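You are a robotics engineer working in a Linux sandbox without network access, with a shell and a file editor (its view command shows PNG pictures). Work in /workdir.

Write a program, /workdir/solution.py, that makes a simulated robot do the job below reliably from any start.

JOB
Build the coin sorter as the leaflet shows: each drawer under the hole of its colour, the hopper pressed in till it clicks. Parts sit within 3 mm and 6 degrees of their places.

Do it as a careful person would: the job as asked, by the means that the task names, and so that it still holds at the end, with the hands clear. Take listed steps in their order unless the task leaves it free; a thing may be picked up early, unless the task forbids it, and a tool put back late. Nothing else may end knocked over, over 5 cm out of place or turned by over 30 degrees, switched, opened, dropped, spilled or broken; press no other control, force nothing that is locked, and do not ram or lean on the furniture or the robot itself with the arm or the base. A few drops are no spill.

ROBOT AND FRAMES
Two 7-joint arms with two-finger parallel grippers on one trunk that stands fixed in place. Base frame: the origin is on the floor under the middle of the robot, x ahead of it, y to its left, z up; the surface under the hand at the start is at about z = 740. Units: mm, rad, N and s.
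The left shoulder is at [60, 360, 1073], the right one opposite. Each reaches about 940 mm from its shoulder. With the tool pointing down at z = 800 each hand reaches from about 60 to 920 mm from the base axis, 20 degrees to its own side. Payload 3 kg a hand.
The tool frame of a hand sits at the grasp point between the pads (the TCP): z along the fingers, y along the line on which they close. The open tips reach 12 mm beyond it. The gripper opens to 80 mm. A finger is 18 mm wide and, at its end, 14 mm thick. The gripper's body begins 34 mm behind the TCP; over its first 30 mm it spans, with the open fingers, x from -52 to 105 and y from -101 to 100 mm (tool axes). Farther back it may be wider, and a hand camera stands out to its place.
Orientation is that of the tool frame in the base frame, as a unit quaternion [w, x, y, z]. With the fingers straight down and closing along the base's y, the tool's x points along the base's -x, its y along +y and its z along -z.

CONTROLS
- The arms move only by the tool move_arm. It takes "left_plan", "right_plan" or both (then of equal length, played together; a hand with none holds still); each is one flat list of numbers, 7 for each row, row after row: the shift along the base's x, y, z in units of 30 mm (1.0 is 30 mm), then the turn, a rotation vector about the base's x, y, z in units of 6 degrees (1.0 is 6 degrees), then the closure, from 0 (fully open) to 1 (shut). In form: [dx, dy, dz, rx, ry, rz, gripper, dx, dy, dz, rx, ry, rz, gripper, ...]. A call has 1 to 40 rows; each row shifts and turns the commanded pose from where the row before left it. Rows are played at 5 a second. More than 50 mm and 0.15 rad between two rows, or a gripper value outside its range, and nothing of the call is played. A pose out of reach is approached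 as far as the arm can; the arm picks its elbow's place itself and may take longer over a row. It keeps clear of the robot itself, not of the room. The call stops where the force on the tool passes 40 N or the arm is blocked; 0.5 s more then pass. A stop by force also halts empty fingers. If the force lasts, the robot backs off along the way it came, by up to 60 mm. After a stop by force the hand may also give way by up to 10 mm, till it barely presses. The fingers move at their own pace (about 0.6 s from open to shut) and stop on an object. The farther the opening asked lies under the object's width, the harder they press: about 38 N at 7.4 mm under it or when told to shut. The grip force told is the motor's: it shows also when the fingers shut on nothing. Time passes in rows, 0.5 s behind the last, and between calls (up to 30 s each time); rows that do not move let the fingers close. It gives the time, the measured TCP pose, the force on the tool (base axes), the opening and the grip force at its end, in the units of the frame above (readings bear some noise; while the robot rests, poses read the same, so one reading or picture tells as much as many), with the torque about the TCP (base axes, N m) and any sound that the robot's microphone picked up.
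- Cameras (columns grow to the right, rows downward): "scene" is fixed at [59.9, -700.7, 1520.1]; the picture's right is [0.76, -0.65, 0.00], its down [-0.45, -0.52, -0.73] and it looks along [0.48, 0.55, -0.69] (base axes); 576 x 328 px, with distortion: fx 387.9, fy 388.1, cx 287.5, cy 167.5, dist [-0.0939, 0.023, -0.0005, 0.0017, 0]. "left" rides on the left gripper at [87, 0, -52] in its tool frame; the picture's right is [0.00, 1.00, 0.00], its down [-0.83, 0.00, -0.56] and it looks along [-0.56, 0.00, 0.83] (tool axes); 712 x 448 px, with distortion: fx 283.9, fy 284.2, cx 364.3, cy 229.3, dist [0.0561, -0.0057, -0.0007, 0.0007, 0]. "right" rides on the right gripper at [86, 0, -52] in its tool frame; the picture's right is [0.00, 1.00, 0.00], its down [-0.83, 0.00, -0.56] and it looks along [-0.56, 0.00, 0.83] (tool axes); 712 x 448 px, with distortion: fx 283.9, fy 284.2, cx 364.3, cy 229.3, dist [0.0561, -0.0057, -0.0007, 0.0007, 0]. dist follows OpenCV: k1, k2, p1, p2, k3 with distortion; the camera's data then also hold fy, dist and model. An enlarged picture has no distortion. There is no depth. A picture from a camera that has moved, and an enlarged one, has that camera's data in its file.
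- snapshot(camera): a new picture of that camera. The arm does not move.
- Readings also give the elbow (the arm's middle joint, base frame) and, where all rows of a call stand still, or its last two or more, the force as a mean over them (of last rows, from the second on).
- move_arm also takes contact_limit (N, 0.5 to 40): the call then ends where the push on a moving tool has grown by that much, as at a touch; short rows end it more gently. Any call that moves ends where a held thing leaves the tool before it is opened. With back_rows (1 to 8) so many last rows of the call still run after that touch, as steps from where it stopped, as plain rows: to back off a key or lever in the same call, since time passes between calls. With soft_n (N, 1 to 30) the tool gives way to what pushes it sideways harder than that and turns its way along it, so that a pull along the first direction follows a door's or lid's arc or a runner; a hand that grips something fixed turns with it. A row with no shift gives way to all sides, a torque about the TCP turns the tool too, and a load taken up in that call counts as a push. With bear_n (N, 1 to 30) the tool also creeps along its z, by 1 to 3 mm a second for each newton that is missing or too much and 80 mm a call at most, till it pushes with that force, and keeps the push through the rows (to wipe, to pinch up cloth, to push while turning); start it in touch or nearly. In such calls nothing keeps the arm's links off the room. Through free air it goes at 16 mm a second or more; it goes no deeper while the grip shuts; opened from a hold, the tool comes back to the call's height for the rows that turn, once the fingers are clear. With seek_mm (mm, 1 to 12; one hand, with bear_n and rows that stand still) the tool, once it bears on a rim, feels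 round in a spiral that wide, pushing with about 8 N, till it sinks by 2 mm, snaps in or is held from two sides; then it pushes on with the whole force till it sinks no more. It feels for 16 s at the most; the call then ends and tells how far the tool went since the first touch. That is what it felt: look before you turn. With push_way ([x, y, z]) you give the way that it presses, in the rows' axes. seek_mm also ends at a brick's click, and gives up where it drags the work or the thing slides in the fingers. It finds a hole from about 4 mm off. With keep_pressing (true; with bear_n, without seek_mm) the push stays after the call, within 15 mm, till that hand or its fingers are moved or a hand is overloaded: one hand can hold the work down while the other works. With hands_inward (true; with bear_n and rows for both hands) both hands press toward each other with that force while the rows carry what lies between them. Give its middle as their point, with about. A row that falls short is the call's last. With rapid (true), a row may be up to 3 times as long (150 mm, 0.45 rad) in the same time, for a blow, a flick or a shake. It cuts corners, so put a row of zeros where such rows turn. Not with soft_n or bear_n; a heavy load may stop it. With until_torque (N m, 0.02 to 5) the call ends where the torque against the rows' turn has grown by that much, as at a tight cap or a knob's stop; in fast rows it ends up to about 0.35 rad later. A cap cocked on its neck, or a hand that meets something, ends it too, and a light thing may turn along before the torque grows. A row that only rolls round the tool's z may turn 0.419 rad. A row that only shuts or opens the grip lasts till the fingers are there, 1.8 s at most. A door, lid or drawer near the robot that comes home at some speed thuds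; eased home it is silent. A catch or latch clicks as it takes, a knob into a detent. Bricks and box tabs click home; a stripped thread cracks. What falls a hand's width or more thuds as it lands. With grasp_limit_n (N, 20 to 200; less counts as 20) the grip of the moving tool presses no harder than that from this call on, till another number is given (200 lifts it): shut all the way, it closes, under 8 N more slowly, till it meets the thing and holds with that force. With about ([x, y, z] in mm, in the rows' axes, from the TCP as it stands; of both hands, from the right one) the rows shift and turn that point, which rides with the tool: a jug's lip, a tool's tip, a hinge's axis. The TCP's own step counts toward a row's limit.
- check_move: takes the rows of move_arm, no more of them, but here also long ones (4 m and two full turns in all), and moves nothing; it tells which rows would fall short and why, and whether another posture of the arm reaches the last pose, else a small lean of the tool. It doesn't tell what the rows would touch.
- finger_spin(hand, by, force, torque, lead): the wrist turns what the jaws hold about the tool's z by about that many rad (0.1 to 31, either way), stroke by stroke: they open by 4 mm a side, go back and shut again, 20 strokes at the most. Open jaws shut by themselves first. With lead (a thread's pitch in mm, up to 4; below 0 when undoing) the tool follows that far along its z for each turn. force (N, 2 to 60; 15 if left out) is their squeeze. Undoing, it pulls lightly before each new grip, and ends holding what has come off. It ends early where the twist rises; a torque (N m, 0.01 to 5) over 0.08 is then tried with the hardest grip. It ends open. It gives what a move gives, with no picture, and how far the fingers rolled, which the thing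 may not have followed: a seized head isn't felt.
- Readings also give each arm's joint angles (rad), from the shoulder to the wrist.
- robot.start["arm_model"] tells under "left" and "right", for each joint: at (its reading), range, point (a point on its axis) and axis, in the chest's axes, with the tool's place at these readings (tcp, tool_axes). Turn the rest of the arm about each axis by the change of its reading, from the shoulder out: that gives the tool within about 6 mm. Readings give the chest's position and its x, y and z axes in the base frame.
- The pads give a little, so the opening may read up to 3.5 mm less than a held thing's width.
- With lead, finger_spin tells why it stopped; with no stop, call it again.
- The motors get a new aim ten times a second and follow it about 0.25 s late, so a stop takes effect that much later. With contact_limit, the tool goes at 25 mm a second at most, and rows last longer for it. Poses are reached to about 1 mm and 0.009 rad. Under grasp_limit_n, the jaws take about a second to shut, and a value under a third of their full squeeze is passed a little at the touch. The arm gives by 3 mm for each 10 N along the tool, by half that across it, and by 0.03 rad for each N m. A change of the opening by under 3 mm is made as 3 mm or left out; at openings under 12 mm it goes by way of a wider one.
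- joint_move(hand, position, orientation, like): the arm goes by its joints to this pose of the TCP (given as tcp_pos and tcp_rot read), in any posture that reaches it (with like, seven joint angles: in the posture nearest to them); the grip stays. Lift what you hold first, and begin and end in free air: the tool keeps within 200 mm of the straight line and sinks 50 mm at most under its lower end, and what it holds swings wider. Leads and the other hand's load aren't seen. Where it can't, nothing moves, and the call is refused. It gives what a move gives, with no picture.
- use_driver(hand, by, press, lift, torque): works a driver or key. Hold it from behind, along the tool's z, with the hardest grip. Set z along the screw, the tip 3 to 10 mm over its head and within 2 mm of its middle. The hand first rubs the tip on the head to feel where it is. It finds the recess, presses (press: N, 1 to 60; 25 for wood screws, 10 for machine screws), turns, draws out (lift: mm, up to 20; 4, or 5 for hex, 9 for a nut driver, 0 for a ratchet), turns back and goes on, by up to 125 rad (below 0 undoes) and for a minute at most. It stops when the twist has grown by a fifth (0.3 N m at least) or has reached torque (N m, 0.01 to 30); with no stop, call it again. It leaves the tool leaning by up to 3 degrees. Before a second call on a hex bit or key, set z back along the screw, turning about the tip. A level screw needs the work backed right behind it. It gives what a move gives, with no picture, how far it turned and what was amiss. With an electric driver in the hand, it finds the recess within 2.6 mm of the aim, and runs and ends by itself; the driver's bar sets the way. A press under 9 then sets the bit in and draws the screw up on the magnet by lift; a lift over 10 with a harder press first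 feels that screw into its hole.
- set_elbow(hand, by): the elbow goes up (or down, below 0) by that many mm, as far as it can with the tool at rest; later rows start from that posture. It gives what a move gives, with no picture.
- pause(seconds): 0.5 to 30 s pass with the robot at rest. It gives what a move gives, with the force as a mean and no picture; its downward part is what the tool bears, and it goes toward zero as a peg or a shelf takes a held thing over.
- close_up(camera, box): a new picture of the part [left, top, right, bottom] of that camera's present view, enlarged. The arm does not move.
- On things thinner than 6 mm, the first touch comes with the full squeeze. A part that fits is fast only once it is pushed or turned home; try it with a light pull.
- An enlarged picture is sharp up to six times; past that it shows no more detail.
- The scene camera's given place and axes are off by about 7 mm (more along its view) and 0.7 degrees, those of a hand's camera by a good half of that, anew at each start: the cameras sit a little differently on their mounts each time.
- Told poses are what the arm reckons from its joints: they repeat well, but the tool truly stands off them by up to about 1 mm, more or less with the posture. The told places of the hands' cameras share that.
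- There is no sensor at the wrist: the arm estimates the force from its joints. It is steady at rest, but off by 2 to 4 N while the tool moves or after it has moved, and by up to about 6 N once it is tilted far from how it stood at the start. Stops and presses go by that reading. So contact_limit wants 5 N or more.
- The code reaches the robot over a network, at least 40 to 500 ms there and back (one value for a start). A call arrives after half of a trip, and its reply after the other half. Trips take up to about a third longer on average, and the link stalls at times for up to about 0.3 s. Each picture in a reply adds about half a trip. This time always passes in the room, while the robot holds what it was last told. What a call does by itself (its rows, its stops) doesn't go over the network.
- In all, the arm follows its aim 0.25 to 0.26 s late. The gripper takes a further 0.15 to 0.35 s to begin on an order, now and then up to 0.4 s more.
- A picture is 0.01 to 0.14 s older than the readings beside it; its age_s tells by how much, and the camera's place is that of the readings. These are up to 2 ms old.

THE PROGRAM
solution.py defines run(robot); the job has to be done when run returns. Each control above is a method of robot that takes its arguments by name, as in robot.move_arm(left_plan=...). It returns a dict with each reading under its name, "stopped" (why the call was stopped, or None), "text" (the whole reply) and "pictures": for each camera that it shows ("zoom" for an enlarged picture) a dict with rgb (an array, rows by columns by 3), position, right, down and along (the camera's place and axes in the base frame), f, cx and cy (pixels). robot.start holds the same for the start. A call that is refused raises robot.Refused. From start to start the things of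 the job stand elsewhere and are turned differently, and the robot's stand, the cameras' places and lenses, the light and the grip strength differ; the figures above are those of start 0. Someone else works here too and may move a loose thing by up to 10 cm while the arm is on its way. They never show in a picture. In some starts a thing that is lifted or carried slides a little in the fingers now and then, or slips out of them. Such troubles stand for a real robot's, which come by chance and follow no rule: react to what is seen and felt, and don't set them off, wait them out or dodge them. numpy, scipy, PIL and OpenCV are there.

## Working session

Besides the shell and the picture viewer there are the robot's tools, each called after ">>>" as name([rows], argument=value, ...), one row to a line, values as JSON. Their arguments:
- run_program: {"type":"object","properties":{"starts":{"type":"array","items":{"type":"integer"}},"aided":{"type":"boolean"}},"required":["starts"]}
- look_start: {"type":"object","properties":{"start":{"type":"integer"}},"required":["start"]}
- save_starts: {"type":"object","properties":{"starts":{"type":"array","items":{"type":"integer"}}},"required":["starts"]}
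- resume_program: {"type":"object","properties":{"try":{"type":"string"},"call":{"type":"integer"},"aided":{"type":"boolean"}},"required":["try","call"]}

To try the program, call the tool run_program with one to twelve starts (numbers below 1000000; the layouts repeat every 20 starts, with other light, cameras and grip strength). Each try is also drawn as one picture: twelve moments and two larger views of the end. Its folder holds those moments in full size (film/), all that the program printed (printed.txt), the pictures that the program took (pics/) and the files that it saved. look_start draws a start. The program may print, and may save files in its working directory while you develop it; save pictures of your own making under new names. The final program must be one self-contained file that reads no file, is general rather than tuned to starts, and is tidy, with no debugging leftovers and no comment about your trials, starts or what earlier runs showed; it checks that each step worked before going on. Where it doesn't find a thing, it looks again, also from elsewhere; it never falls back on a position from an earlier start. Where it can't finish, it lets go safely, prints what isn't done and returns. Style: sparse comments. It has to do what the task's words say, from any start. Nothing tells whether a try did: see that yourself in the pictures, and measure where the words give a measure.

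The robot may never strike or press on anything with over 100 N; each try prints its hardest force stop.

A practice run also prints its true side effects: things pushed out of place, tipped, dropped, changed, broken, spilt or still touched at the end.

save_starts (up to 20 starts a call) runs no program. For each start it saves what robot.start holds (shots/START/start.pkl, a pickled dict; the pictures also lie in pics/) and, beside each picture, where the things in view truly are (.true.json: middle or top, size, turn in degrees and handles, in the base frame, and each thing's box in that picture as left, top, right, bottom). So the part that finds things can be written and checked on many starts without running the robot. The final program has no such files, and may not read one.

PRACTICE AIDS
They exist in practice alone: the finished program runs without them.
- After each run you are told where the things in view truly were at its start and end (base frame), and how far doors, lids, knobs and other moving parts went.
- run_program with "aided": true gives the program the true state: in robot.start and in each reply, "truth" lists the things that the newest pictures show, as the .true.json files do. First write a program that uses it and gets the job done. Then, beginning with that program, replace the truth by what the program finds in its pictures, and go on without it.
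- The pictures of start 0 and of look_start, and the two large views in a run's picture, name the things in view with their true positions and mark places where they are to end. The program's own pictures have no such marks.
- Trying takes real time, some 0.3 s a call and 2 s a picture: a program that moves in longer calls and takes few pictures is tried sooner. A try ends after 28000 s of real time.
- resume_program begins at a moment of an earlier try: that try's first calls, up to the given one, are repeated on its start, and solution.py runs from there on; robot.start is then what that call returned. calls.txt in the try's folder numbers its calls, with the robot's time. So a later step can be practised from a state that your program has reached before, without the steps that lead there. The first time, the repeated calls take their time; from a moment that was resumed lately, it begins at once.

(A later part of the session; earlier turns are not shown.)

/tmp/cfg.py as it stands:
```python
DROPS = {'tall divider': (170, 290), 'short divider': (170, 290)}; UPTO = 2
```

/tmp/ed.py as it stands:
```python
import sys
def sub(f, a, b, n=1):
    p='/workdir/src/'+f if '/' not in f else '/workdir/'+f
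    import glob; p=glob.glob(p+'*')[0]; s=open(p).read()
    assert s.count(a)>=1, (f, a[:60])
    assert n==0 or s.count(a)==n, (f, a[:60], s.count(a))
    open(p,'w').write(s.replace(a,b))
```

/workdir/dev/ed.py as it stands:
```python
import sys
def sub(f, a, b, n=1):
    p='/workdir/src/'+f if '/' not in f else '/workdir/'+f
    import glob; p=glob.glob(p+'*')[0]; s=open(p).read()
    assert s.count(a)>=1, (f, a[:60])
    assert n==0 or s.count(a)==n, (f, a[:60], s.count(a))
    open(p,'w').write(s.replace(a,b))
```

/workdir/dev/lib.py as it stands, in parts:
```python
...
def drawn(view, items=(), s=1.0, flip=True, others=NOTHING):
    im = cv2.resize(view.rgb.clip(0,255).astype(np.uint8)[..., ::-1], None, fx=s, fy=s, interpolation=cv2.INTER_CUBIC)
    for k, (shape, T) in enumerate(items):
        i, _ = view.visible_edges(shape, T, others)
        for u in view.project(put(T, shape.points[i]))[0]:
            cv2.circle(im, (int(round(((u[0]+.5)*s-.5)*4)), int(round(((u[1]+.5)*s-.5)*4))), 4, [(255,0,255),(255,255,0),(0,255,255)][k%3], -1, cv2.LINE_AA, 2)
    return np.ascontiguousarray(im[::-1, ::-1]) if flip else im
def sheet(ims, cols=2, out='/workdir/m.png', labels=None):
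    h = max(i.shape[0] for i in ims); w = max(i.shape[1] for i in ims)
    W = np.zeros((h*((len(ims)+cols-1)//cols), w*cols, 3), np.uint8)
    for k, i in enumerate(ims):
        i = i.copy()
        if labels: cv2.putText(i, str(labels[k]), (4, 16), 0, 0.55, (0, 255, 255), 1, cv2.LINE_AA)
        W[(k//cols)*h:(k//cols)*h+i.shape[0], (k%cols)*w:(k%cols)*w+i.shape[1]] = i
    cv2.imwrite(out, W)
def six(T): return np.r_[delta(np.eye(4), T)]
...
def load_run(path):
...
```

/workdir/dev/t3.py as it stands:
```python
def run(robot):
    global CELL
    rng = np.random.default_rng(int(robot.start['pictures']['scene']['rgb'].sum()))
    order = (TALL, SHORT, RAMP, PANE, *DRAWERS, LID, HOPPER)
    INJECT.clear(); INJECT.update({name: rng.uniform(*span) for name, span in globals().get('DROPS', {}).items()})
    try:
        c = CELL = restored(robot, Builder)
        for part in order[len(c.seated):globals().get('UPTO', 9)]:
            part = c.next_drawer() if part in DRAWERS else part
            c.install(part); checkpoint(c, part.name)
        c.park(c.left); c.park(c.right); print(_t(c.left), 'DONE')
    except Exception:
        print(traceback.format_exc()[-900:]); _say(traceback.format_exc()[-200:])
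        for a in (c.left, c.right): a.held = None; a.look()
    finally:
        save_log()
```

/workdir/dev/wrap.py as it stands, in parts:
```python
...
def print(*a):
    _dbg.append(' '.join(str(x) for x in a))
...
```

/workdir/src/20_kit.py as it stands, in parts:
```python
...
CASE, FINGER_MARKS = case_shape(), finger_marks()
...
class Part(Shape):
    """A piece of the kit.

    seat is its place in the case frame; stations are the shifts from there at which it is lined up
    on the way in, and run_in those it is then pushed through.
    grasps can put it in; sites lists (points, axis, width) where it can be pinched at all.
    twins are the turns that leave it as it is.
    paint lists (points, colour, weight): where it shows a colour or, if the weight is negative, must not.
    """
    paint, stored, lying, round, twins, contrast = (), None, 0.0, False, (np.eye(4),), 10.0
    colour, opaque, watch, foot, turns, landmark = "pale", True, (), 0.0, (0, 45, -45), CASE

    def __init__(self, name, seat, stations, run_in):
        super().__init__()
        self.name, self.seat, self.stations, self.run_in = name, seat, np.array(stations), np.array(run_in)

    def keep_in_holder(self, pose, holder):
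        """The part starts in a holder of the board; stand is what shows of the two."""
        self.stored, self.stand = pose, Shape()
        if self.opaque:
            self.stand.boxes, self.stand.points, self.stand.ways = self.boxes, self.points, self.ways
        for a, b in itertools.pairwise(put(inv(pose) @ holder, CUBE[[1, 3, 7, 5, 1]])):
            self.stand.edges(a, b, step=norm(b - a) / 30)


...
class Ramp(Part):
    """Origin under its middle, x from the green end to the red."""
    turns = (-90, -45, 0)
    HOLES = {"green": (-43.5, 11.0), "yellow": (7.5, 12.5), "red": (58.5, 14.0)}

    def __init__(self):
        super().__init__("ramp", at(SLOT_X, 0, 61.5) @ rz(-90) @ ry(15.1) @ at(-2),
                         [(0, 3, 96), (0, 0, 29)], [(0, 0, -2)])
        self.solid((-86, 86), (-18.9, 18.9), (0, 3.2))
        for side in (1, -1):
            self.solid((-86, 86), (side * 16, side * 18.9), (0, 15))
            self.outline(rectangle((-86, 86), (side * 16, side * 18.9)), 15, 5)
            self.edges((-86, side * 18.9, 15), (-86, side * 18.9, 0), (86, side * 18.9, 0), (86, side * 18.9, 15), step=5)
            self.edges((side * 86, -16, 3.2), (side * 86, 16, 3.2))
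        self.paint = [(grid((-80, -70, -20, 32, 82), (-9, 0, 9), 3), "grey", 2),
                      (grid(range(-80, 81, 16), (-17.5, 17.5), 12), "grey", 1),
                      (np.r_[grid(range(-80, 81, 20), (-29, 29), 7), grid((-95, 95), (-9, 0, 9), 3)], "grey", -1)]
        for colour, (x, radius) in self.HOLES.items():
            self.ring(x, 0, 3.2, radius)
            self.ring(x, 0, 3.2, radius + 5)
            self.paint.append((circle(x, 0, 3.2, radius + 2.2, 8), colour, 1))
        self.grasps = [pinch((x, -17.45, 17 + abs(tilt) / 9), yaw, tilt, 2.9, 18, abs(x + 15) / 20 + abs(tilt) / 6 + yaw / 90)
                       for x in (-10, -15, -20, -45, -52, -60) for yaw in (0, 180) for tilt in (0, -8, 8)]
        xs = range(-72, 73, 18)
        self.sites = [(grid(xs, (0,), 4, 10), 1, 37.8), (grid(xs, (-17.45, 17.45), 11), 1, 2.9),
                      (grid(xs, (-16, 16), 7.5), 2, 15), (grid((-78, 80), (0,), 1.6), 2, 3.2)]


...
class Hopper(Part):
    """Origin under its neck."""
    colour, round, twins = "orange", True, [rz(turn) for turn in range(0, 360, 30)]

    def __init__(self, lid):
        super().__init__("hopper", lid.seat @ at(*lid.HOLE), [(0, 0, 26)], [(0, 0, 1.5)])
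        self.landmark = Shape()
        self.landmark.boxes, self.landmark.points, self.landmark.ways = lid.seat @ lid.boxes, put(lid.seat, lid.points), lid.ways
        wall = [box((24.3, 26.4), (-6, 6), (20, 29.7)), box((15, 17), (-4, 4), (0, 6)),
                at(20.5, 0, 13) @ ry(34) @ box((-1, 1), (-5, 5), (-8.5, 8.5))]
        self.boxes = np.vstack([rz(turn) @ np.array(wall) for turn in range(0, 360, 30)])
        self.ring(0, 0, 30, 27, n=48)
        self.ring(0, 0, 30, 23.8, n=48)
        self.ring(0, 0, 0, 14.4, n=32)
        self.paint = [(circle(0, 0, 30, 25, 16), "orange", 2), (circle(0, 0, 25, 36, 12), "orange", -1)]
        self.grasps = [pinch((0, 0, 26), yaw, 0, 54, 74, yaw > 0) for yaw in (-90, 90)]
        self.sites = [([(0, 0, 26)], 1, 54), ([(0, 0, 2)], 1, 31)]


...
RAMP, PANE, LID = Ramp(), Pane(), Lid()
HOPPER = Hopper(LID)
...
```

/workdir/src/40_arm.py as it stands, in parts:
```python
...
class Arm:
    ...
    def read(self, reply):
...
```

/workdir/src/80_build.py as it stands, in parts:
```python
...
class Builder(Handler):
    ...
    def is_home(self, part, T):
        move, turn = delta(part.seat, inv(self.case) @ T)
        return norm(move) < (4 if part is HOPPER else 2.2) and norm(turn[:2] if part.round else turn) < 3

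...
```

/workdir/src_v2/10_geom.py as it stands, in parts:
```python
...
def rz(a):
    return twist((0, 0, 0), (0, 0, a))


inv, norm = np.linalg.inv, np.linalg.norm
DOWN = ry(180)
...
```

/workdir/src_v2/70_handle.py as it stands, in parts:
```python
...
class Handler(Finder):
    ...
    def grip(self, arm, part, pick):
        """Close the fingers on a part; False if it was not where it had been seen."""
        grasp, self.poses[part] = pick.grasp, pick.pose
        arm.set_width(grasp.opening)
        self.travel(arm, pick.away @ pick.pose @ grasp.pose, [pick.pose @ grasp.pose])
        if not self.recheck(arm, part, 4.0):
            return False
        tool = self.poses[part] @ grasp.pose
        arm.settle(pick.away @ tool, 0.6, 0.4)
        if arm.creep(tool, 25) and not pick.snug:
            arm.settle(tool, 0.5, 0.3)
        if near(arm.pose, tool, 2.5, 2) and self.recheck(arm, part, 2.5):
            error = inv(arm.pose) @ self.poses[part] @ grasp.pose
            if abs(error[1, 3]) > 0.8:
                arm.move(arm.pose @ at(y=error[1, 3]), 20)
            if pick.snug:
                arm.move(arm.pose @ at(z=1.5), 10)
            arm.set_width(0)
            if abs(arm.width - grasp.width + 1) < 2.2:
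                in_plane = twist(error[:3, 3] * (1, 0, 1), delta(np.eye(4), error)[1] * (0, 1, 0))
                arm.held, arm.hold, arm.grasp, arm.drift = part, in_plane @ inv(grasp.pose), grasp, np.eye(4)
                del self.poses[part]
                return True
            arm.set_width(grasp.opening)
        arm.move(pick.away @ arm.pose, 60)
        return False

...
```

View /workdir/m.png

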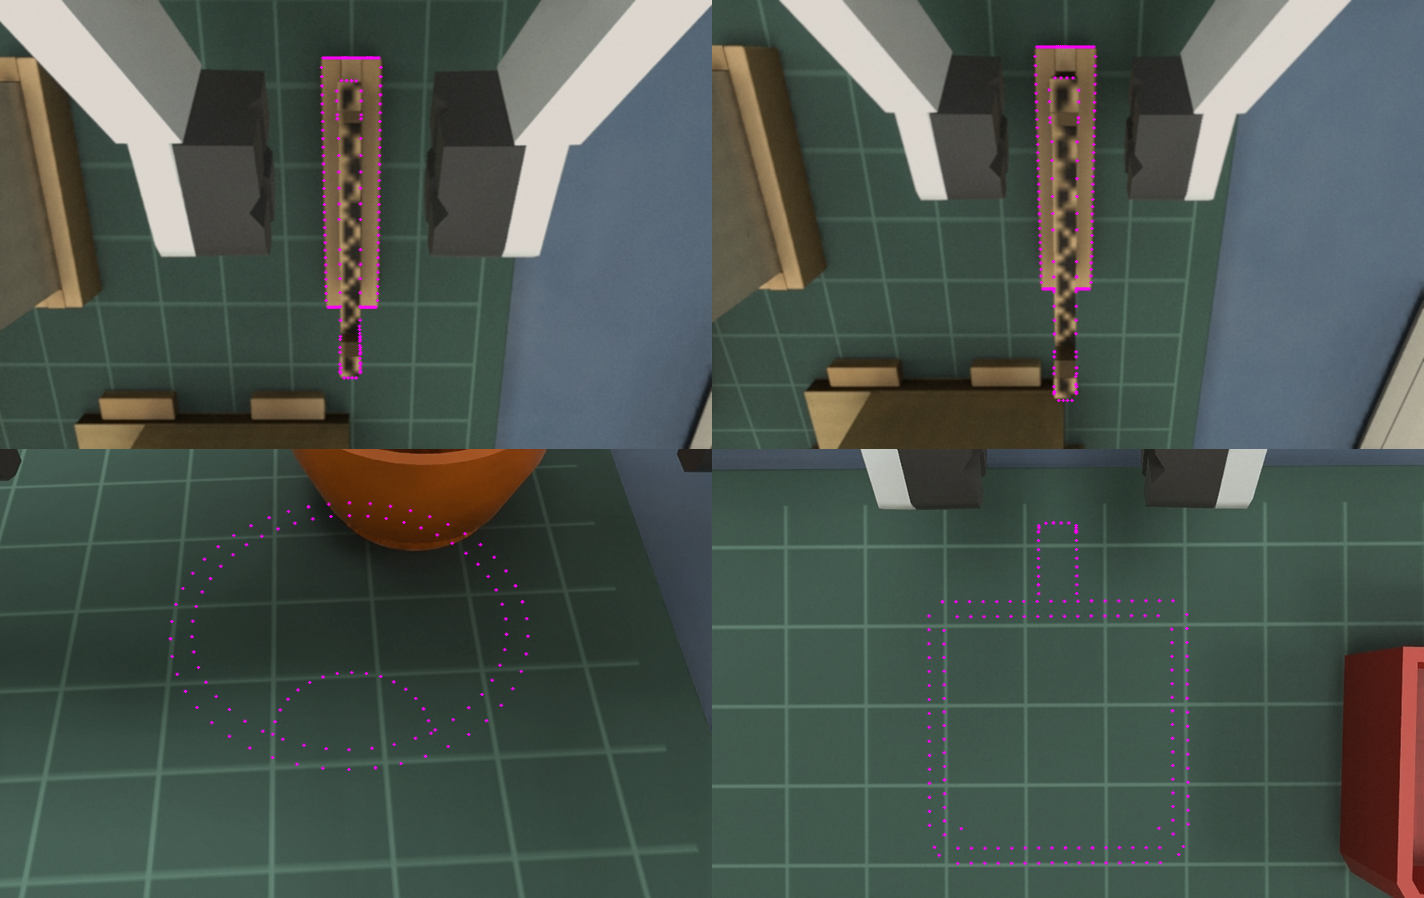

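```bash
cd /workdir && cat > /tmp/a.py <<'E'
exec(open('/workdir/dev/ed.py').read())
sub('70','''            if abs(arm.width - grasp.width + 1) < 2.2:''','''            if max(grasp.width - 3.7, 0.8 * grasp.width - 1.2) < arm.width < grasp.width + 1.3:''')
sub('80','''norm(move) < (4 if part is HOPPER else 2.2) and''','''norm(move) < part.play and''')
sub('20','''    colour, opaque, watch, foot, turns, landmark = "pale", True, (), 0.0, (0, 45, -45), CASE''','''    colour, opaque, watch, foot, turns, landmark, play = "pale", True, (), 0.0, (0, 45, -45), CASE, 2.2''')
sub('20','''    turns = (-90, -45, 0)''','''    turns, play = (-90, -45, 0), 3.0''')
sub('20','''    colour, round, twins = "orange", True, [rz(turn) for turn in range(0, 360, 30)]''','''    colour, round, play, twins = "orange", True, 4.0, [rz(turn) for turn in range(0, 360, 30)]''')
E
python3 /tmp/a.py; echo "DROPS={'ramp':(150,520),'pane':(20,470)}; UPTO=4" > /tmp/cfg.py; ./mk /tmp/cfg.py dev/t3.py; cat > evs <<'E'
#!/bin/bash
# usage: evs NNN [lines]
for d in /workdir/runs/$1_*; do r=$(basename $d); echo "== $r"; /workdir/ev $r 5000 | grep -v -E "INSPECT .* True|'snap'" | sed -E 's/stopped in row [0-9]+ (left|right) hand//; s/: the held thing left.*one/ LEFT/; s/\[0 0 50\.\]//g; s/ v \[([0-9]+),[0-9,]*\]/ v\1/; s/\.,/,/g; s/\.\]/]/g' > /tmp/evs.txt; awk '/INJECTED|MISHAP|False|Error/{f=1} f' /tmp/evs.txt | head -${2:-25}; tail -1 /tmp/evs.txt; done
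E
chmod +x evs
```

```text
(no output)
```

>>> run_program(starts=[102,104,105,108,110,111])

```text
start 102: the program ran to its end; ended at 441 s after 321 calls; force stops 0; side effects: none; picture: runs/032_start102/film.png
truly, at the start (base frame, mm): tall divider middle [693.0, 116.0, 792.0], turned -90.0 degrees; short divider middle [608.0, 116.0, 784.0], turned -90.0 degrees; coin ramp middle [567.0, 277.0, 754.0], turned -61.0 degrees; front pane middle [713.0, -311.0, 786.0], turned -90.0 degrees; yellow coin drawer middle [484.0, 31.0, 761.0], turned -90.0 degrees; red coin drawer middle [485.0, -49.0, 761.0], turned -90.0 degrees; green coin drawer middle [444.0, -176.0, 761.0], turned 58.0 degrees; sorter lid middle [604.0, -311.0, 782.0], turned -90.0 degrees; coin hopper middle [464.0, -275.0, 762.0], turned -5.0 degrees; sorter case middle [647.0, -49.0, 806.0], turned -90.0 degrees
truly, at the end (base frame, mm): tall divider middle [660.0, -19.0, 791.0], turned -1.0 degrees; short divider middle [660.0, -79.0, 783.0], turned 0.0 degrees; coin ramp middle [660.0, -51.0, 825.0], turned -90.0 degrees; front pane middle [631.0, -49.0, 826.0], turned -90.0 degrees; yellow coin drawer middle [484.0, 31.0, 761.0], turned -90.0 degrees; red coin drawer middle [484.0, -49.0, 761.0], turned -90.0 degrees; green coin drawer middle [444.0, -176.0, 761.0], turned 58.0 degrees; sorter lid middle [604.0, -311.0, 782.0], turned -90.0 degrees; coin hopper middle [464.0, -275.0, 762.0], turned -5.0 degrees

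start 104: the program ran to its end; ended at 524 s after 352 calls; force stops 0; side effects: none; picture: runs/032_start104/film.png
truly, at the start (base frame, mm): tall divider middle [693.0, 66.0, 792.0], turned -90.0 degrees; short divider middle [608.0, 66.0, 784.0], turned -90.0 degrees; coin ramp middle [635.0, 215.0, 754.0], turned 110.0 degrees; front pane middle [713.0, -361.0, 786.0], turned -90.0 degrees; yellow coin drawer middle [513.0, 16.0, 761.0], turned 81.0 degrees; red coin drawer middle [485.0, -99.0, 761.0], turned -90.0 degrees; green coin drawer middle [518.0, -192.0, 761.0], turned 7.0 degrees; sorter lid middle [628.0, -354.0, 782.0], turned -102.0 degrees; coin hopper middle [498.0, -342.0, 762.0], turned -41.0 degrees; sorter case middle [647.0, -99.0, 806.0], turned -90.0 degrees; sorter kit board middle [588.0, -99.0, 753.0], turned -90.0 degrees
truly, at the end (base frame, mm): tall divider middle [660.0, -69.0, 791.0], turned -1.0 degrees; short divider middle [659.0, -128.0, 783.0], turned -1.0 degrees; coin ramp middle [659.0, -101.0, 825.0], turned -90.0 degrees; front pane middle [631.0, -99.0, 826.0], turned -90.0 degrees; yellow coin drawer middle [513.0, 16.0, 761.0], turned 81.0 degrees; red coin drawer middle [484.0, -99.0, 761.0], turned -90.0 degrees; green coin drawer middle [518.0, -192.0, 761.0], turned 7.0 degrees; sorter lid middle [628.0, -354.0, 782.0], turned -102.0 degrees; coin hopper middle [498.0, -342.0, 762.0], turned -41.0 degrees

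start 105: the program ran to its end; ended at 1217 s after 815 calls; force stops 0; side effects: sorter ramp on the floor; picture: runs/032_start105/film.png
truly, at the start (base frame, mm): tall divider middle [593.0, 66.0, 792.0], turned -90.0 degrees; short divider middle [508.0, 66.0, 784.0], turned -90.0 degrees; coin ramp middle [342.0, 157.0, 754.0], turned 80.0 degrees; front pane middle [613.0, -361.0, 786.0], turned -90.0 degrees; yellow coin drawer middle [440.0, -9.0, 761.0], turned 111.0 degrees; red coin drawer middle [385.0, -99.0, 761.0], turned -90.0 degrees; green coin drawer middle [369.0, -181.0, 761.0], turned -174.0 degrees; sorter lid middle [504.0, -361.0, 782.0], turned -90.0 degrees; coin hopper middle [358.0, -275.0, 762.0], turned 78.0 degrees; sorter leaflet middle [778.0, -33.0, 873.0], turned -87.0 degrees; sorter case middle [547.0, -99.0, 806.0], turned -90.0 degrees; sorter kit board middle [488.0, -99.0, 753.0], turned -90.0 degrees
truly, at the end (base frame, mm): tall divider middle [561.0, -69.0, 791.0], turned 0.0 degrees; short divider middle [560.0, -128.0, 783.0], turned 0.0 degrees; coin ramp middle [283.0, -199.0, 19.0], turned 33.0 degrees; front pane middle [613.0, -361.0, 786.0], turned -90.0 degrees; yellow coin drawer middle [430.0, -6.0, 761.0], turned 120.0 degrees; red coin drawer middle [385.0, -99.0, 761.0], turned -90.0 degrees; green coin drawer middle [369.0, -181.0, 761.0], turned -174.0 degrees; sorter lid middle [504.0, -361.0, 782.0], turned -90.0 degrees; coin hopper middle [358.0, -275.0, 762.0], turned 78.0 degrees; sorter kit board middle [488.0, -99.0, 753.0], turned -90.0 degrees; sorter case middle [547.0, -99.0, 806.0], turned -90.0 degrees; sorter leaflet middle [778.0, -33.0, 873.0], turned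 -87.0 degrees
 line 1853, in run
    c.install(part); checkpoint(c, part.name)
    ~~~~~~~~~^^^^^^
  File "solution.py", line 1718, in install
    raise Trouble(reason)
<run_path>.Trouble: the ramp is not in sight

start 108: the program ran to its end; ended at 1695 s after 1000 calls; force stops 0; side effects: none; picture: runs/032_start108/film.png
truly, at the start (base frame, mm): tall divider middle [693.0, 166.0, 792.0], turned -90.0 degrees; short divider middle [608.0, 166.0, 784.0], turned -90.0 degrees; coin ramp middle [652.0, 293.0, 754.0], turned -104.0 degrees; front pane middle [713.0, -261.0, 786.0], turned -90.0 degrees; yellow coin drawer middle [548.0, 115.0, 761.0], turned 17.0 degrees; red coin drawer middle [484.0, 1.0, 761.0], turned -90.0 degrees; green coin drawer middle [500.0, -89.0, 761.0], turned -54.0 degrees; sorter lid middle [604.0, -261.0, 782.0], turned -90.0 degrees; coin hopper middle [462.0, -269.0, 762.0], turned -96.0 degrees; sorter case middle [647.0, 1.0, 806.0], turned -90.0 degrees; sorter kit board middle [588.0, 1.0, 753.0], turned -90.0 degrees
truly, at the end (base frame, mm): tall divider middle [661.0, 30.0, 791.0], turned 0.0 degrees; short divider middle [660.0, -29.0, 783.0], turned 0.0 degrees; coin ramp middle [660.0, 0.0, 826.0], turned -90.0 degrees; front pane middle [678.0, -165.0, 836.0], turned -90.0 degrees; yellow coin drawer middle [548.0, 115.0, 761.0], turned 17.0 degrees; red coin drawer middle [485.0, 1.0, 761.0], turned -90.0 degrees; green coin drawer middle [500.0, -89.0, 761.0], turned -54.0 degrees; sorter lid middle [604.0, -261.0, 782.0], turned -90.0 degrees; coin hopper middle [462.0, -269.0, 762.0], turned -96.0 degrees; sorter kit board middle [588.0, 1.0, 753.0], turned -90.0 degrees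; sorter case middle [647.0, 1.0, 806.0], turned -90.0 degrees
 line 1853, in run
    c.install(part); checkpoint(c, part.name)
    ~~~~~~~~~^^^^^^
  File "solution.py", line 1718, in install
    raise Trouble(reason)
<run_path>.Trouble: the pane is not in sight

start 110: the program ran to its end; ended at 1254 s after 799 calls; force stops 0; side effects: none; picture: runs/032_start110/film.png
truly, at the start (base frame, mm): tall divider middle [743.0, 116.0, 792.0], turned -90.0 degrees; short divider middle [658.0, 116.0, 784.0], turned -90.0 degrees; coin ramp middle [533.0, 283.0, 754.0], turned -92.0 degrees; front pane middle [763.0, -311.0, 786.0], turned -90.0 degrees; yellow coin drawer middle [563.0, 70.0, 761.0], turned 112.0 degrees; red coin drawer middle [540.0, -81.0, 761.0], turned 88.0 degrees; green coin drawer middle [564.0, -366.0, 761.0], turned 117.0 degrees; sorter lid middle [654.0, -311.0, 782.0], turned -90.0 degrees; coin hopper middle [510.0, -219.0, 762.0], turned 2.0 degrees; sorter case middle [697.0, -49.0, 806.0], turned -90.0 degrees; sorter kit board middle [638.0, -49.0, 753.0], turned -90.0 degrees; sorter leaflet middle [958.0, -113.0, 873.0], turned -89.0 degrees
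truly, at the end (base frame, mm): tall divider middle [710.0, -19.0, 791.0], turned 0.0 degrees; short divider middle [709.0, -78.0, 783.0], turned 0.0 degrees; coin ramp middle [710.0, -51.0, 825.0], turned -90.0 degrees; front pane middle [680.0, -49.0, 826.0], turned -90.0 degrees; yellow coin drawer middle [563.0, 70.0, 761.0], turned 112.0 degrees; red coin drawer middle [540.0, -81.0, 761.0], turned 88.0 degrees; green coin drawer middle [564.0, -366.0, 761.0], turned 117.0 degrees; sorter lid middle [654.0, -311.0, 782.0], turned -90.0 degrees; coin hopper middle [510.0, -219.0, 762.0], turned 2.0 degrees

start 111: the program ran to its end; ended at 1456 s after 812 calls; force stops 0; side effects: none; picture: runs/032_start111/film.png
truly, at the start (base frame, mm): tall divider middle [693.0, 166.0, 792.0], turned -90.0 degrees; short divider middle [608.0, 166.0, 784.0], turned -90.0 degrees; coin ramp middle [517.0, 209.0, 763.0], turned 92.0 degrees; front pane middle [713.0, -261.0, 786.0], turned -90.0 degrees; yellow coin drawer middle [484.0, 81.0, 761.0], turned -90.0 degrees; red coin drawer middle [484.0, 1.0, 761.0], turned -90.0 degrees; green coin drawer middle [531.0, -107.0, 761.0], turned -114.0 degrees; sorter lid middle [614.0, -280.0, 782.0], turned 94.0 degrees; coin hopper middle [468.0, -240.0, 762.0], turned -142.0 degrees; sorter case middle [647.0, 1.0, 806.0], turned -90.0 degrees; sorter kit board middle [588.0, 1.0, 753.0], turned -90.0 degrees; sorter leaflet middle [904.0, 110.0, 873.0], turned -91.0 degrees
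truly, at the end (base frame, mm): tall divider middle [659.0, 31.0, 791.0], turned 0.0 degrees; short divider middle [659.0, -29.0, 783.0], turned 0.0 degrees; coin ramp middle [660.0, -1.0, 825.0], turned -90.0 degrees; front pane middle [739.0, -222.0, 756.0], turned -90.0 degrees; yellow coin drawer middle [484.0, 81.0, 761.0], turned -90.0 degrees; red coin drawer middle [484.0, 1.0, 761.0], turned -90.0 degrees; green coin drawer middle [531.0, -107.0, 761.0], turned -114.0 degrees; sorter lid middle [614.0, -280.0, 782.0], turned 94.0 degrees; coin hopper middle [468.0, -240.0, 762.0], turned -142.0 degrees; sorter case middle [647.0, 1.0, 806.0], turned -90.0 degrees; sorter kit board middle [588.0, 1.0, 753.0], turned -90.0 degrees; sorter leaflet middle [904.0, 110.0, 873.0], turned -91.0 degrees
line 1853, in run
    c.install(part); checkpoint(c, part.name)
    ~~~~~~~~~^^^^^^
  File "solution.py", line 1718, in install
    raise Trouble(reason)
<run_path>.Trouble: the pane cannot be got at
```

```bash
cd /workdir; ./evs 032 22
```

```text
== 032_start102
t242 INJECTED drop ramp [13 -1 132]
t245 MISHAP the ramp slipped out of the hand v 39
 mo ramp [14,-4,63],[0.54,0.22,-0.81] 0.66 v40
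 mo ramp [13,-5,65],[0,-0.26,0.97] 0.88 v43
t304 grip ramp left True 2.3 [-52 -17 17 0 0 0]   
t354 grip pane right True 2.7 [0 0 -11 0 0 0]   
t356 INJECTED drop pane [66 -263 73]
t336 MISHAP the pane slipped out of the hand v 53
 mo pane [65,-262,28],[0,0,1] 0.88 v54
t396 grip pane right True 2.7 [0 0 -11 0 0 0]   
t438 DONE
t438 DONE
== 032_start104
t275 INJECTED drop ramp [12 -1 146]
t278 MISHAP the ramp slipped out of the hand v 39
 mo ramp [13,-0,68],[-0.01,-0.25,0.97] 0.67 v40
 mo ramp [13,-5,66],[-0.01,-0.26,0.97] 0.92 v43
t345 grip ramp left True 2.1 [-52 -17 17 0 0 0]   
t403 grip pane right True 2.6 [0 0 -11 0 0 0]   
t424 INJECTED drop pane [-17 0 165]
t419 MISHAP the pane slipped out of the hand v 56
 mo pane [-16,3,69],[-0,0,1] 0.92 v57
t473 grip pane right True 2.6 [0 0 -11 0 0 0]   
t485 SLID pane [5.7 0 -0] 0.88 v 64
t521 DONE
t521 DONE
== 032_start105
t236 INJECTED drop ramp [-14 86 174]
t239 ! left None {'heard': 'thud,thud'} [1.3 -1.5 0.1] [478.3 0.4 951.4]
t239 MISHAP the ramp slipped out of the hand v 38
 mo ramp None 0.0 v39
 mo ramp None 0.0 v54
 mo ramp None 0.0 v57
 mo ramp None 0.0 v60
 mo ramp None 0.0 v63
 mo ramp None 0.0 v66
 mo ramp None 0.0 v69
t371 MISHAP the ramp is not in sight v 71
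 mo ramp None 0.0 v72
 mo ramp None 0.0 v87
 mo ramp None 0.0 v90
 mo ramp None 0.0 v93
 mo ramp None 0.0 v96
 mo ramp None 0.0 v99
 mo ramp None 0.0 v102
t536 MISHAP the ramp is not in sight v 104
 mo ramp [122,77,62],[0.54,0.05,0.84] 0.2 v105
 mo ramp None 0.0 v120
 mo ramp None 0.0 v123

== 032_start108
t242 INJECTED drop ramp [10 125 165]
t245 MISHAP the ramp slipped out of the hand v 38
 mo ramp [12,145,60],[0,0.74,0.67] 0.82 v39
t281 grip ramp left True 2.0 [-15 -17 18 0 -8 0]   
t334 grip pane right True 2.5 [0 0 -11 0 0 0]   
t344 INJECTED drop pane [32 -151 172]
t341 MISHAP the pane slipped out of the hand v 50
 mo pane [66,-242,47],[-0.04,0.26,0.96] 0.29 v51
 mo pane [31,-81,137],[0.55,0.7,-0.45] 0.32 v54
 mo pane [49,-243,31],[0.26,0.09,-0.96] 0.49 v57
 mo pane [70,-78,94],[-0.53,-0.13,-0.84] 0.26 v60
 mo pane [-18,1,96],[0.03,-0.02,1] 0.45 v63
 mo pane [123,99,149],[0.02,-0.96,-0.27] 0.46 v66
 mo pane None 0.0 v69
 mo pane None 0.0 v72
 mo pane [-21,-5,86],[0.03,1,-0.01] 0.6 v75
 mo pane [-15,-8,74],[-0.05,-1,0.02] 0.46 v78
 mo pane [-17,-8,89],[0.01,1,0.01] 0.41 v81
 mo pane None 0.0 v84
 mo pane None 0.0 v87
t566 MISHAP the pane is not in sight v 89
 mo pane [63,-251,57],[-0.05,-0.15,0.99] 0.32 v90

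== 032_start110
t273 INJECTED drop ramp [-19 58 168]
t276 MISHAP the ramp slipped out of the hand v 38
 mo ramp [-50,72,27],[0.53,0.1,-0.84] 0.68 v39
 mo ramp [-46,72,22],[0.78,0.2,-0.6] 0.5 v42
 mo ramp [-37,67,16],[0.92,0.1,-0.39] 0.63 v45
 mo ramp None 0.0 v60
 mo ramp [-42,67,22],[0.8,0,-0.6] 0.83 v63
 mo ramp [-44,66,23],[-1,-0.08,0] 0.83 v66
t485 grip ramp left True 14.6 [-54 16 8 16 -119 -119]   
t488 HANDOVER from left False
t520 grip ramp right True 14.4 [0 -16 8 89 12 12] [1 -80 -1] 
t528 HANDOVER from left True
t558 grip ramp left True 2.2 [-60 -17 17 0 0 0] [28 57 49] 
t564 HANDOVER from right True
t622 grip pane right True 2.5 [0 0 -11 0 0 0]   
t634 INJECTED drop pane [-16 1 176]
t629 MISHAP the pane slipped out of the hand v 83
 mo pane [-13,-5,87],[-0.05,-1,0.05] 0.48 v84
 mo pane [137,62,-2],[-0.99,0.08,-0.14] 0.3 v87
 mo pane [129,-36,21],[0.71,-0.11,0.69] 0.44 v90
 mo pane None 0.0 v93
 mo pane [-15,-4,74],[0.04,0,1] 0.92 v96
t1250 DONE
== 032_start111
t298 INJECTED drop pane [55 -224 158]
t299 ! right None {'heard': 'thud'} [-1.2 -1.4 -1.8] [701 -220.7 941.8]
t295 MISHAP the pane slipped out of the hand v 45
 mo pane [82,-224,4],[-0.91,0,-0.42] 0.64 v46
 mo pane [94,-224,-4],[0.94,0,-0.35] 0.58 v49
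 mo pane [93,-223,-2],[-0.93,0,0.36] 0.46 v52
 mo pane None 0.0 v55
 mo pane None 0.0 v58
 mo pane [-16,-14,81],[0.06,0.99,0.12] 0.36 v61
 mo pane [62,-196,22],[-0.78,-0.01,0.63] 0.64 v64
 mo pane [85,-225,-12],[-1,0,-0.02] 0.65 v67
 mo pane [-23,4,96],[-0.01,-1,0.01] 0.56 v70
 mo pane [72,-216,23],[0.89,-0.21,-0.4] 0.43 v73
 mo pane None 0.0 v76
 mo pane None 0.0 v79
 mo pane [-260,167,74],[-0.02,-1,0.08] 0.31 v82
 mo pane [-162,-0,27],[0.2,0.05,-0.98] 0.39 v85
 mo pane None 0.0 v88
t553 MISHAP the pane is not in sight v 90
 mo pane [93,-224,-3],[0.94,-0.01,-0.34] 0.55 v91
 mo pane [95,-223,-5],[0.94,0,-0.34] 0.55 v94
 mo pane [93,-223,-2],[-0.93,0,0.36] 0.45 v97
```

```bash
cd /workdir && for r in 024_start0 025_start5 025_start6 031_start27; do grep -B3 'thing left' runs/$r/dbg.txt | grep -E 'grip|thing left' | sed -E 's/  */ /g; s/the held.*one//' | cut -c1-150; done; awk '$2>364 && $2<372 || $2>700 && $2<712' runs/031_start27/calls.txt | tr '\n' ';'; echo;  awk '$2>175 && $2<198' runs/025_start6/calls.txt | tr '\n' ';'; echo; awk '$2>98 && $2<109' runs/024_start0/calls.txt | tr '\n' ';'; grep located runs/031_start27/dbg.txt;  cat > /tmp/a.py <<'E'
exec(open('/workdir/dev/lib.py').read())
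ims=[]
log,V=load_run('runs/032_start108'); ims+=[drawn(V[k],[],0.85) for k in (51,52,53)]
log,V=load_run('runs/032_start111'); o=log['outs'][1]; ims+=[drawn(V[k],[(PANE,o['T'])]*(k==50),0.85) for k in (49,50,51)]
log,V=load_run('runs/032_start110'); ims+=[drawn(V[k],[],0.85) for k in (84,85,86)]
sheet(ims,3)
E
python3 /tmp/a.py
```

```text
t108 ! left stopped (left hand):  [-0.2 1.3 -1.1] [613.7 23.5 891.8]
t239 grip ramp left True 2.0 [-52. -17. 17. 0. 0. 0.] [ 0. 0. 50.] 
t240 ! left stopped in row 3 (left hand):  [ 0. -0.1 0.1] [349.1 103.3 786.1]
t178 grip short divider left True 3.6 [-19. 0. -17. -95. 0. 153.] [ 0. 0. 50.] 
t197 ! left stopped in row 5 (left hand):  {'heard': 'thud'} [-2.3 -0.9 0.9] [ 732.2 -128.6 951. ]
t368 grip red drawer right True 7.2 [-42. 0. 23. -53. 0. 172.] [ 0. 0. 50.] [ 0. 0. 50.] 
t370 ! right stopped in row 1 (right hand):  [-1.3 -0.7 0.6] [ 552.2 -149.7 820.8]
t705 grip hopper right True 53.0 [ 0. 0. 26. 0. 0. -90.] [ 0. 0. 50.] [ 0. 0. 50.] 
t710 ! right stopped in row 7 (right hand):  {'heard': 'thud'} [-2. -0.4 1.4] [ 698.2 -164. 946.6]
258 364.9 s move_arm;259 366.0 s pause;260 366.1 s close_up;261 367.8 s move_arm;262 369.0 s move_arm;263 370.1 s move_arm;264 371.2 s pause;504 700.1 s move_arm;505 701.0 s move_arm;506 702.1 s pause;507 702.2 s close_up;508 704.6 s move_arm;509 705.8 s move_arm;510 706.7 s move_arm;511 707.8 s move_arm;512 709.9 s move_arm;513 711.0 s pause;
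112 175.4 s move_arm;113 176.6 s pause;114 176.8 s close_up;115 178.5 s move_arm;116 179.8 s move_arm;117 180.7 s move_arm;118 184.8 s move_arm;119 186.0 s pause;120 186.2 s close_up;121 187.9 s move_arm;122 191.6 s joint_move;123 195.4 s joint_move;124 197.1 s move_arm;
52 98.9 s pause;53 99.2 s close_up;54 101.2 s move_arm;55 102.7 s move_arm;56 103.9 s move_arm;57 105.5 s move_arm;58 107.8 s joint_move;located ramp [-161.3  242.8   -5.4   -4.8   -1.7  -34.2] 0.86 v 36
located red drawer [-153.4   -0.   -10.3    0.1   -0.2   -0.1] 1.0 v 53
located red drawer [-175.4   -1.2  -10.5   -0.1   -0.1   -0.2] 0.41 v 58
located yellow drawer [-110.2   93.1   -9.7    0.1   -0.1  114. ] 0.92 v 66
located yellow drawer [-112.2  239.4  -10.5    0.    -0.2   -0.1] 0.84 v 72
located green drawer [-177.3  -79.   -10.8   -0.3   -0.4   35. ] 0.91 v 81
located lid [-161.  -294.9   -6.2   -3.3   -3.    99.1] 0.98 v 90
located hopper [-193.5 -197.9  -10.5    0.     0.     1.6] 1.0 v 99
located hopper [-91.8 -60.9 -10.7  -0.    0.1  64.9] 0.96 v 107
```

View /workdir/m.png

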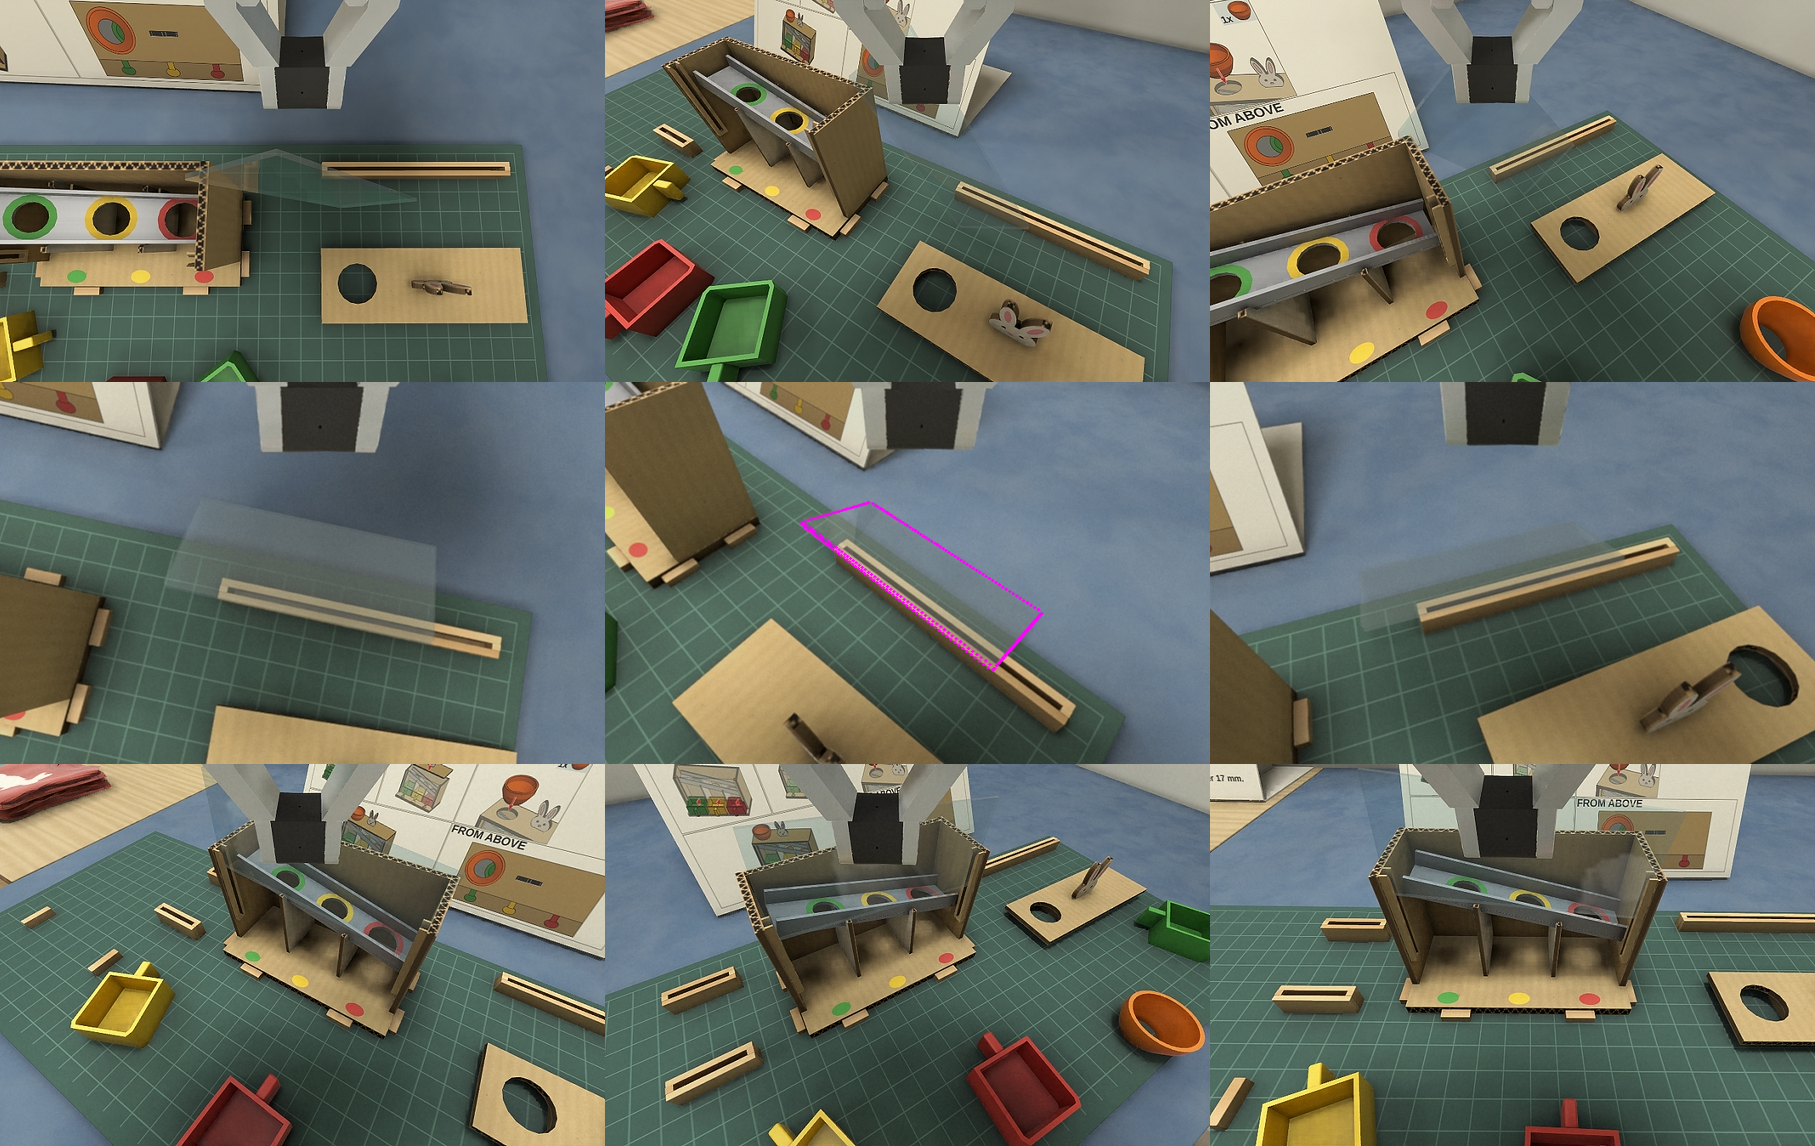

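```bash
cd /workdir && cat > /tmp/a.py <<'E'
exec(open('/workdir/dev/lib.py').read())
best=None
for r in ('031_start69','031_start35','029_start20'):
    log,V=load_run('runs/'+r)
    for k in (2,7,8,11): print(r,k,six(V[k].tool@inv(DOWN)).round(0),V[k].f)
E
ls runs/002_start0/pics runs/003_start0/pics | head -60 | tr '\n' ' '; ls pics data | head -40 | tr '\n' ' '
```

```text
runs/002_start0/pics: 000_left.json 000_left.png 000_right.json 000_right.png 000_scene.json 000_scene.png 003_right.json 003_right.png 004_zoom.json 004_zoom.png 005_zoom.json 005_zoom.png 007_zoom.json 007_zoom.png 008_zoom.json 008_zoom.png 009_zoom.json 009_zoom.png 010_zoom.json 010_zoom.png  runs/003_start0/pics: 000_left.json 000_left.png 000_right.json 000_right.png 000_scene.json 000_scene.png 003_zoom.json 003_zoom.png 005_zoom.json 005_zoom.png 006_zoom.json 006_zoom.png 007_zoom.json 007_zoom.png 008_zoom.json 008_zoom.png 009_zoom.json 009_zoom.png 010_zoom.json 010_zoom.png 011_zoom.json 011_zoom.png 012_zoom.json 012_zoom.png 015_zoom.json 015_zoom.png 017_zoom.json 017_zoom.png 020_zoom.json 020_zoom.png 022_zoom.json 022_zoom.png 025_zoom.json 025_zoom.png 027_zoom.json 027_zoom.png 030_zoom.json data: s0.pkl s1.pkl s10.pkl s11.pkl s12.pkl s13.pkl s14.pkl s15.pkl s16.pkl s18.pkl s19.pkl s2.pkl s3.pkl s4.pkl s5.pkl s8.pkl s9.pkl  pics: 
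```

```bash
cd /workdir && python3 - <<'E'
import cv2, numpy as np
ims=[cv2.imread(f'runs/002_start0/pics/{k:03d}_zoom.png') for k in (4,5,7,8)]
ims=[cv2.resize(i,(712,448))[::-1,::-1] for i in ims]
cv2.imwrite('m.png',np.vstack([np.hstack(ims[:2]),np.hstack(ims[2:])]))
E
```

```text
(no output)
```

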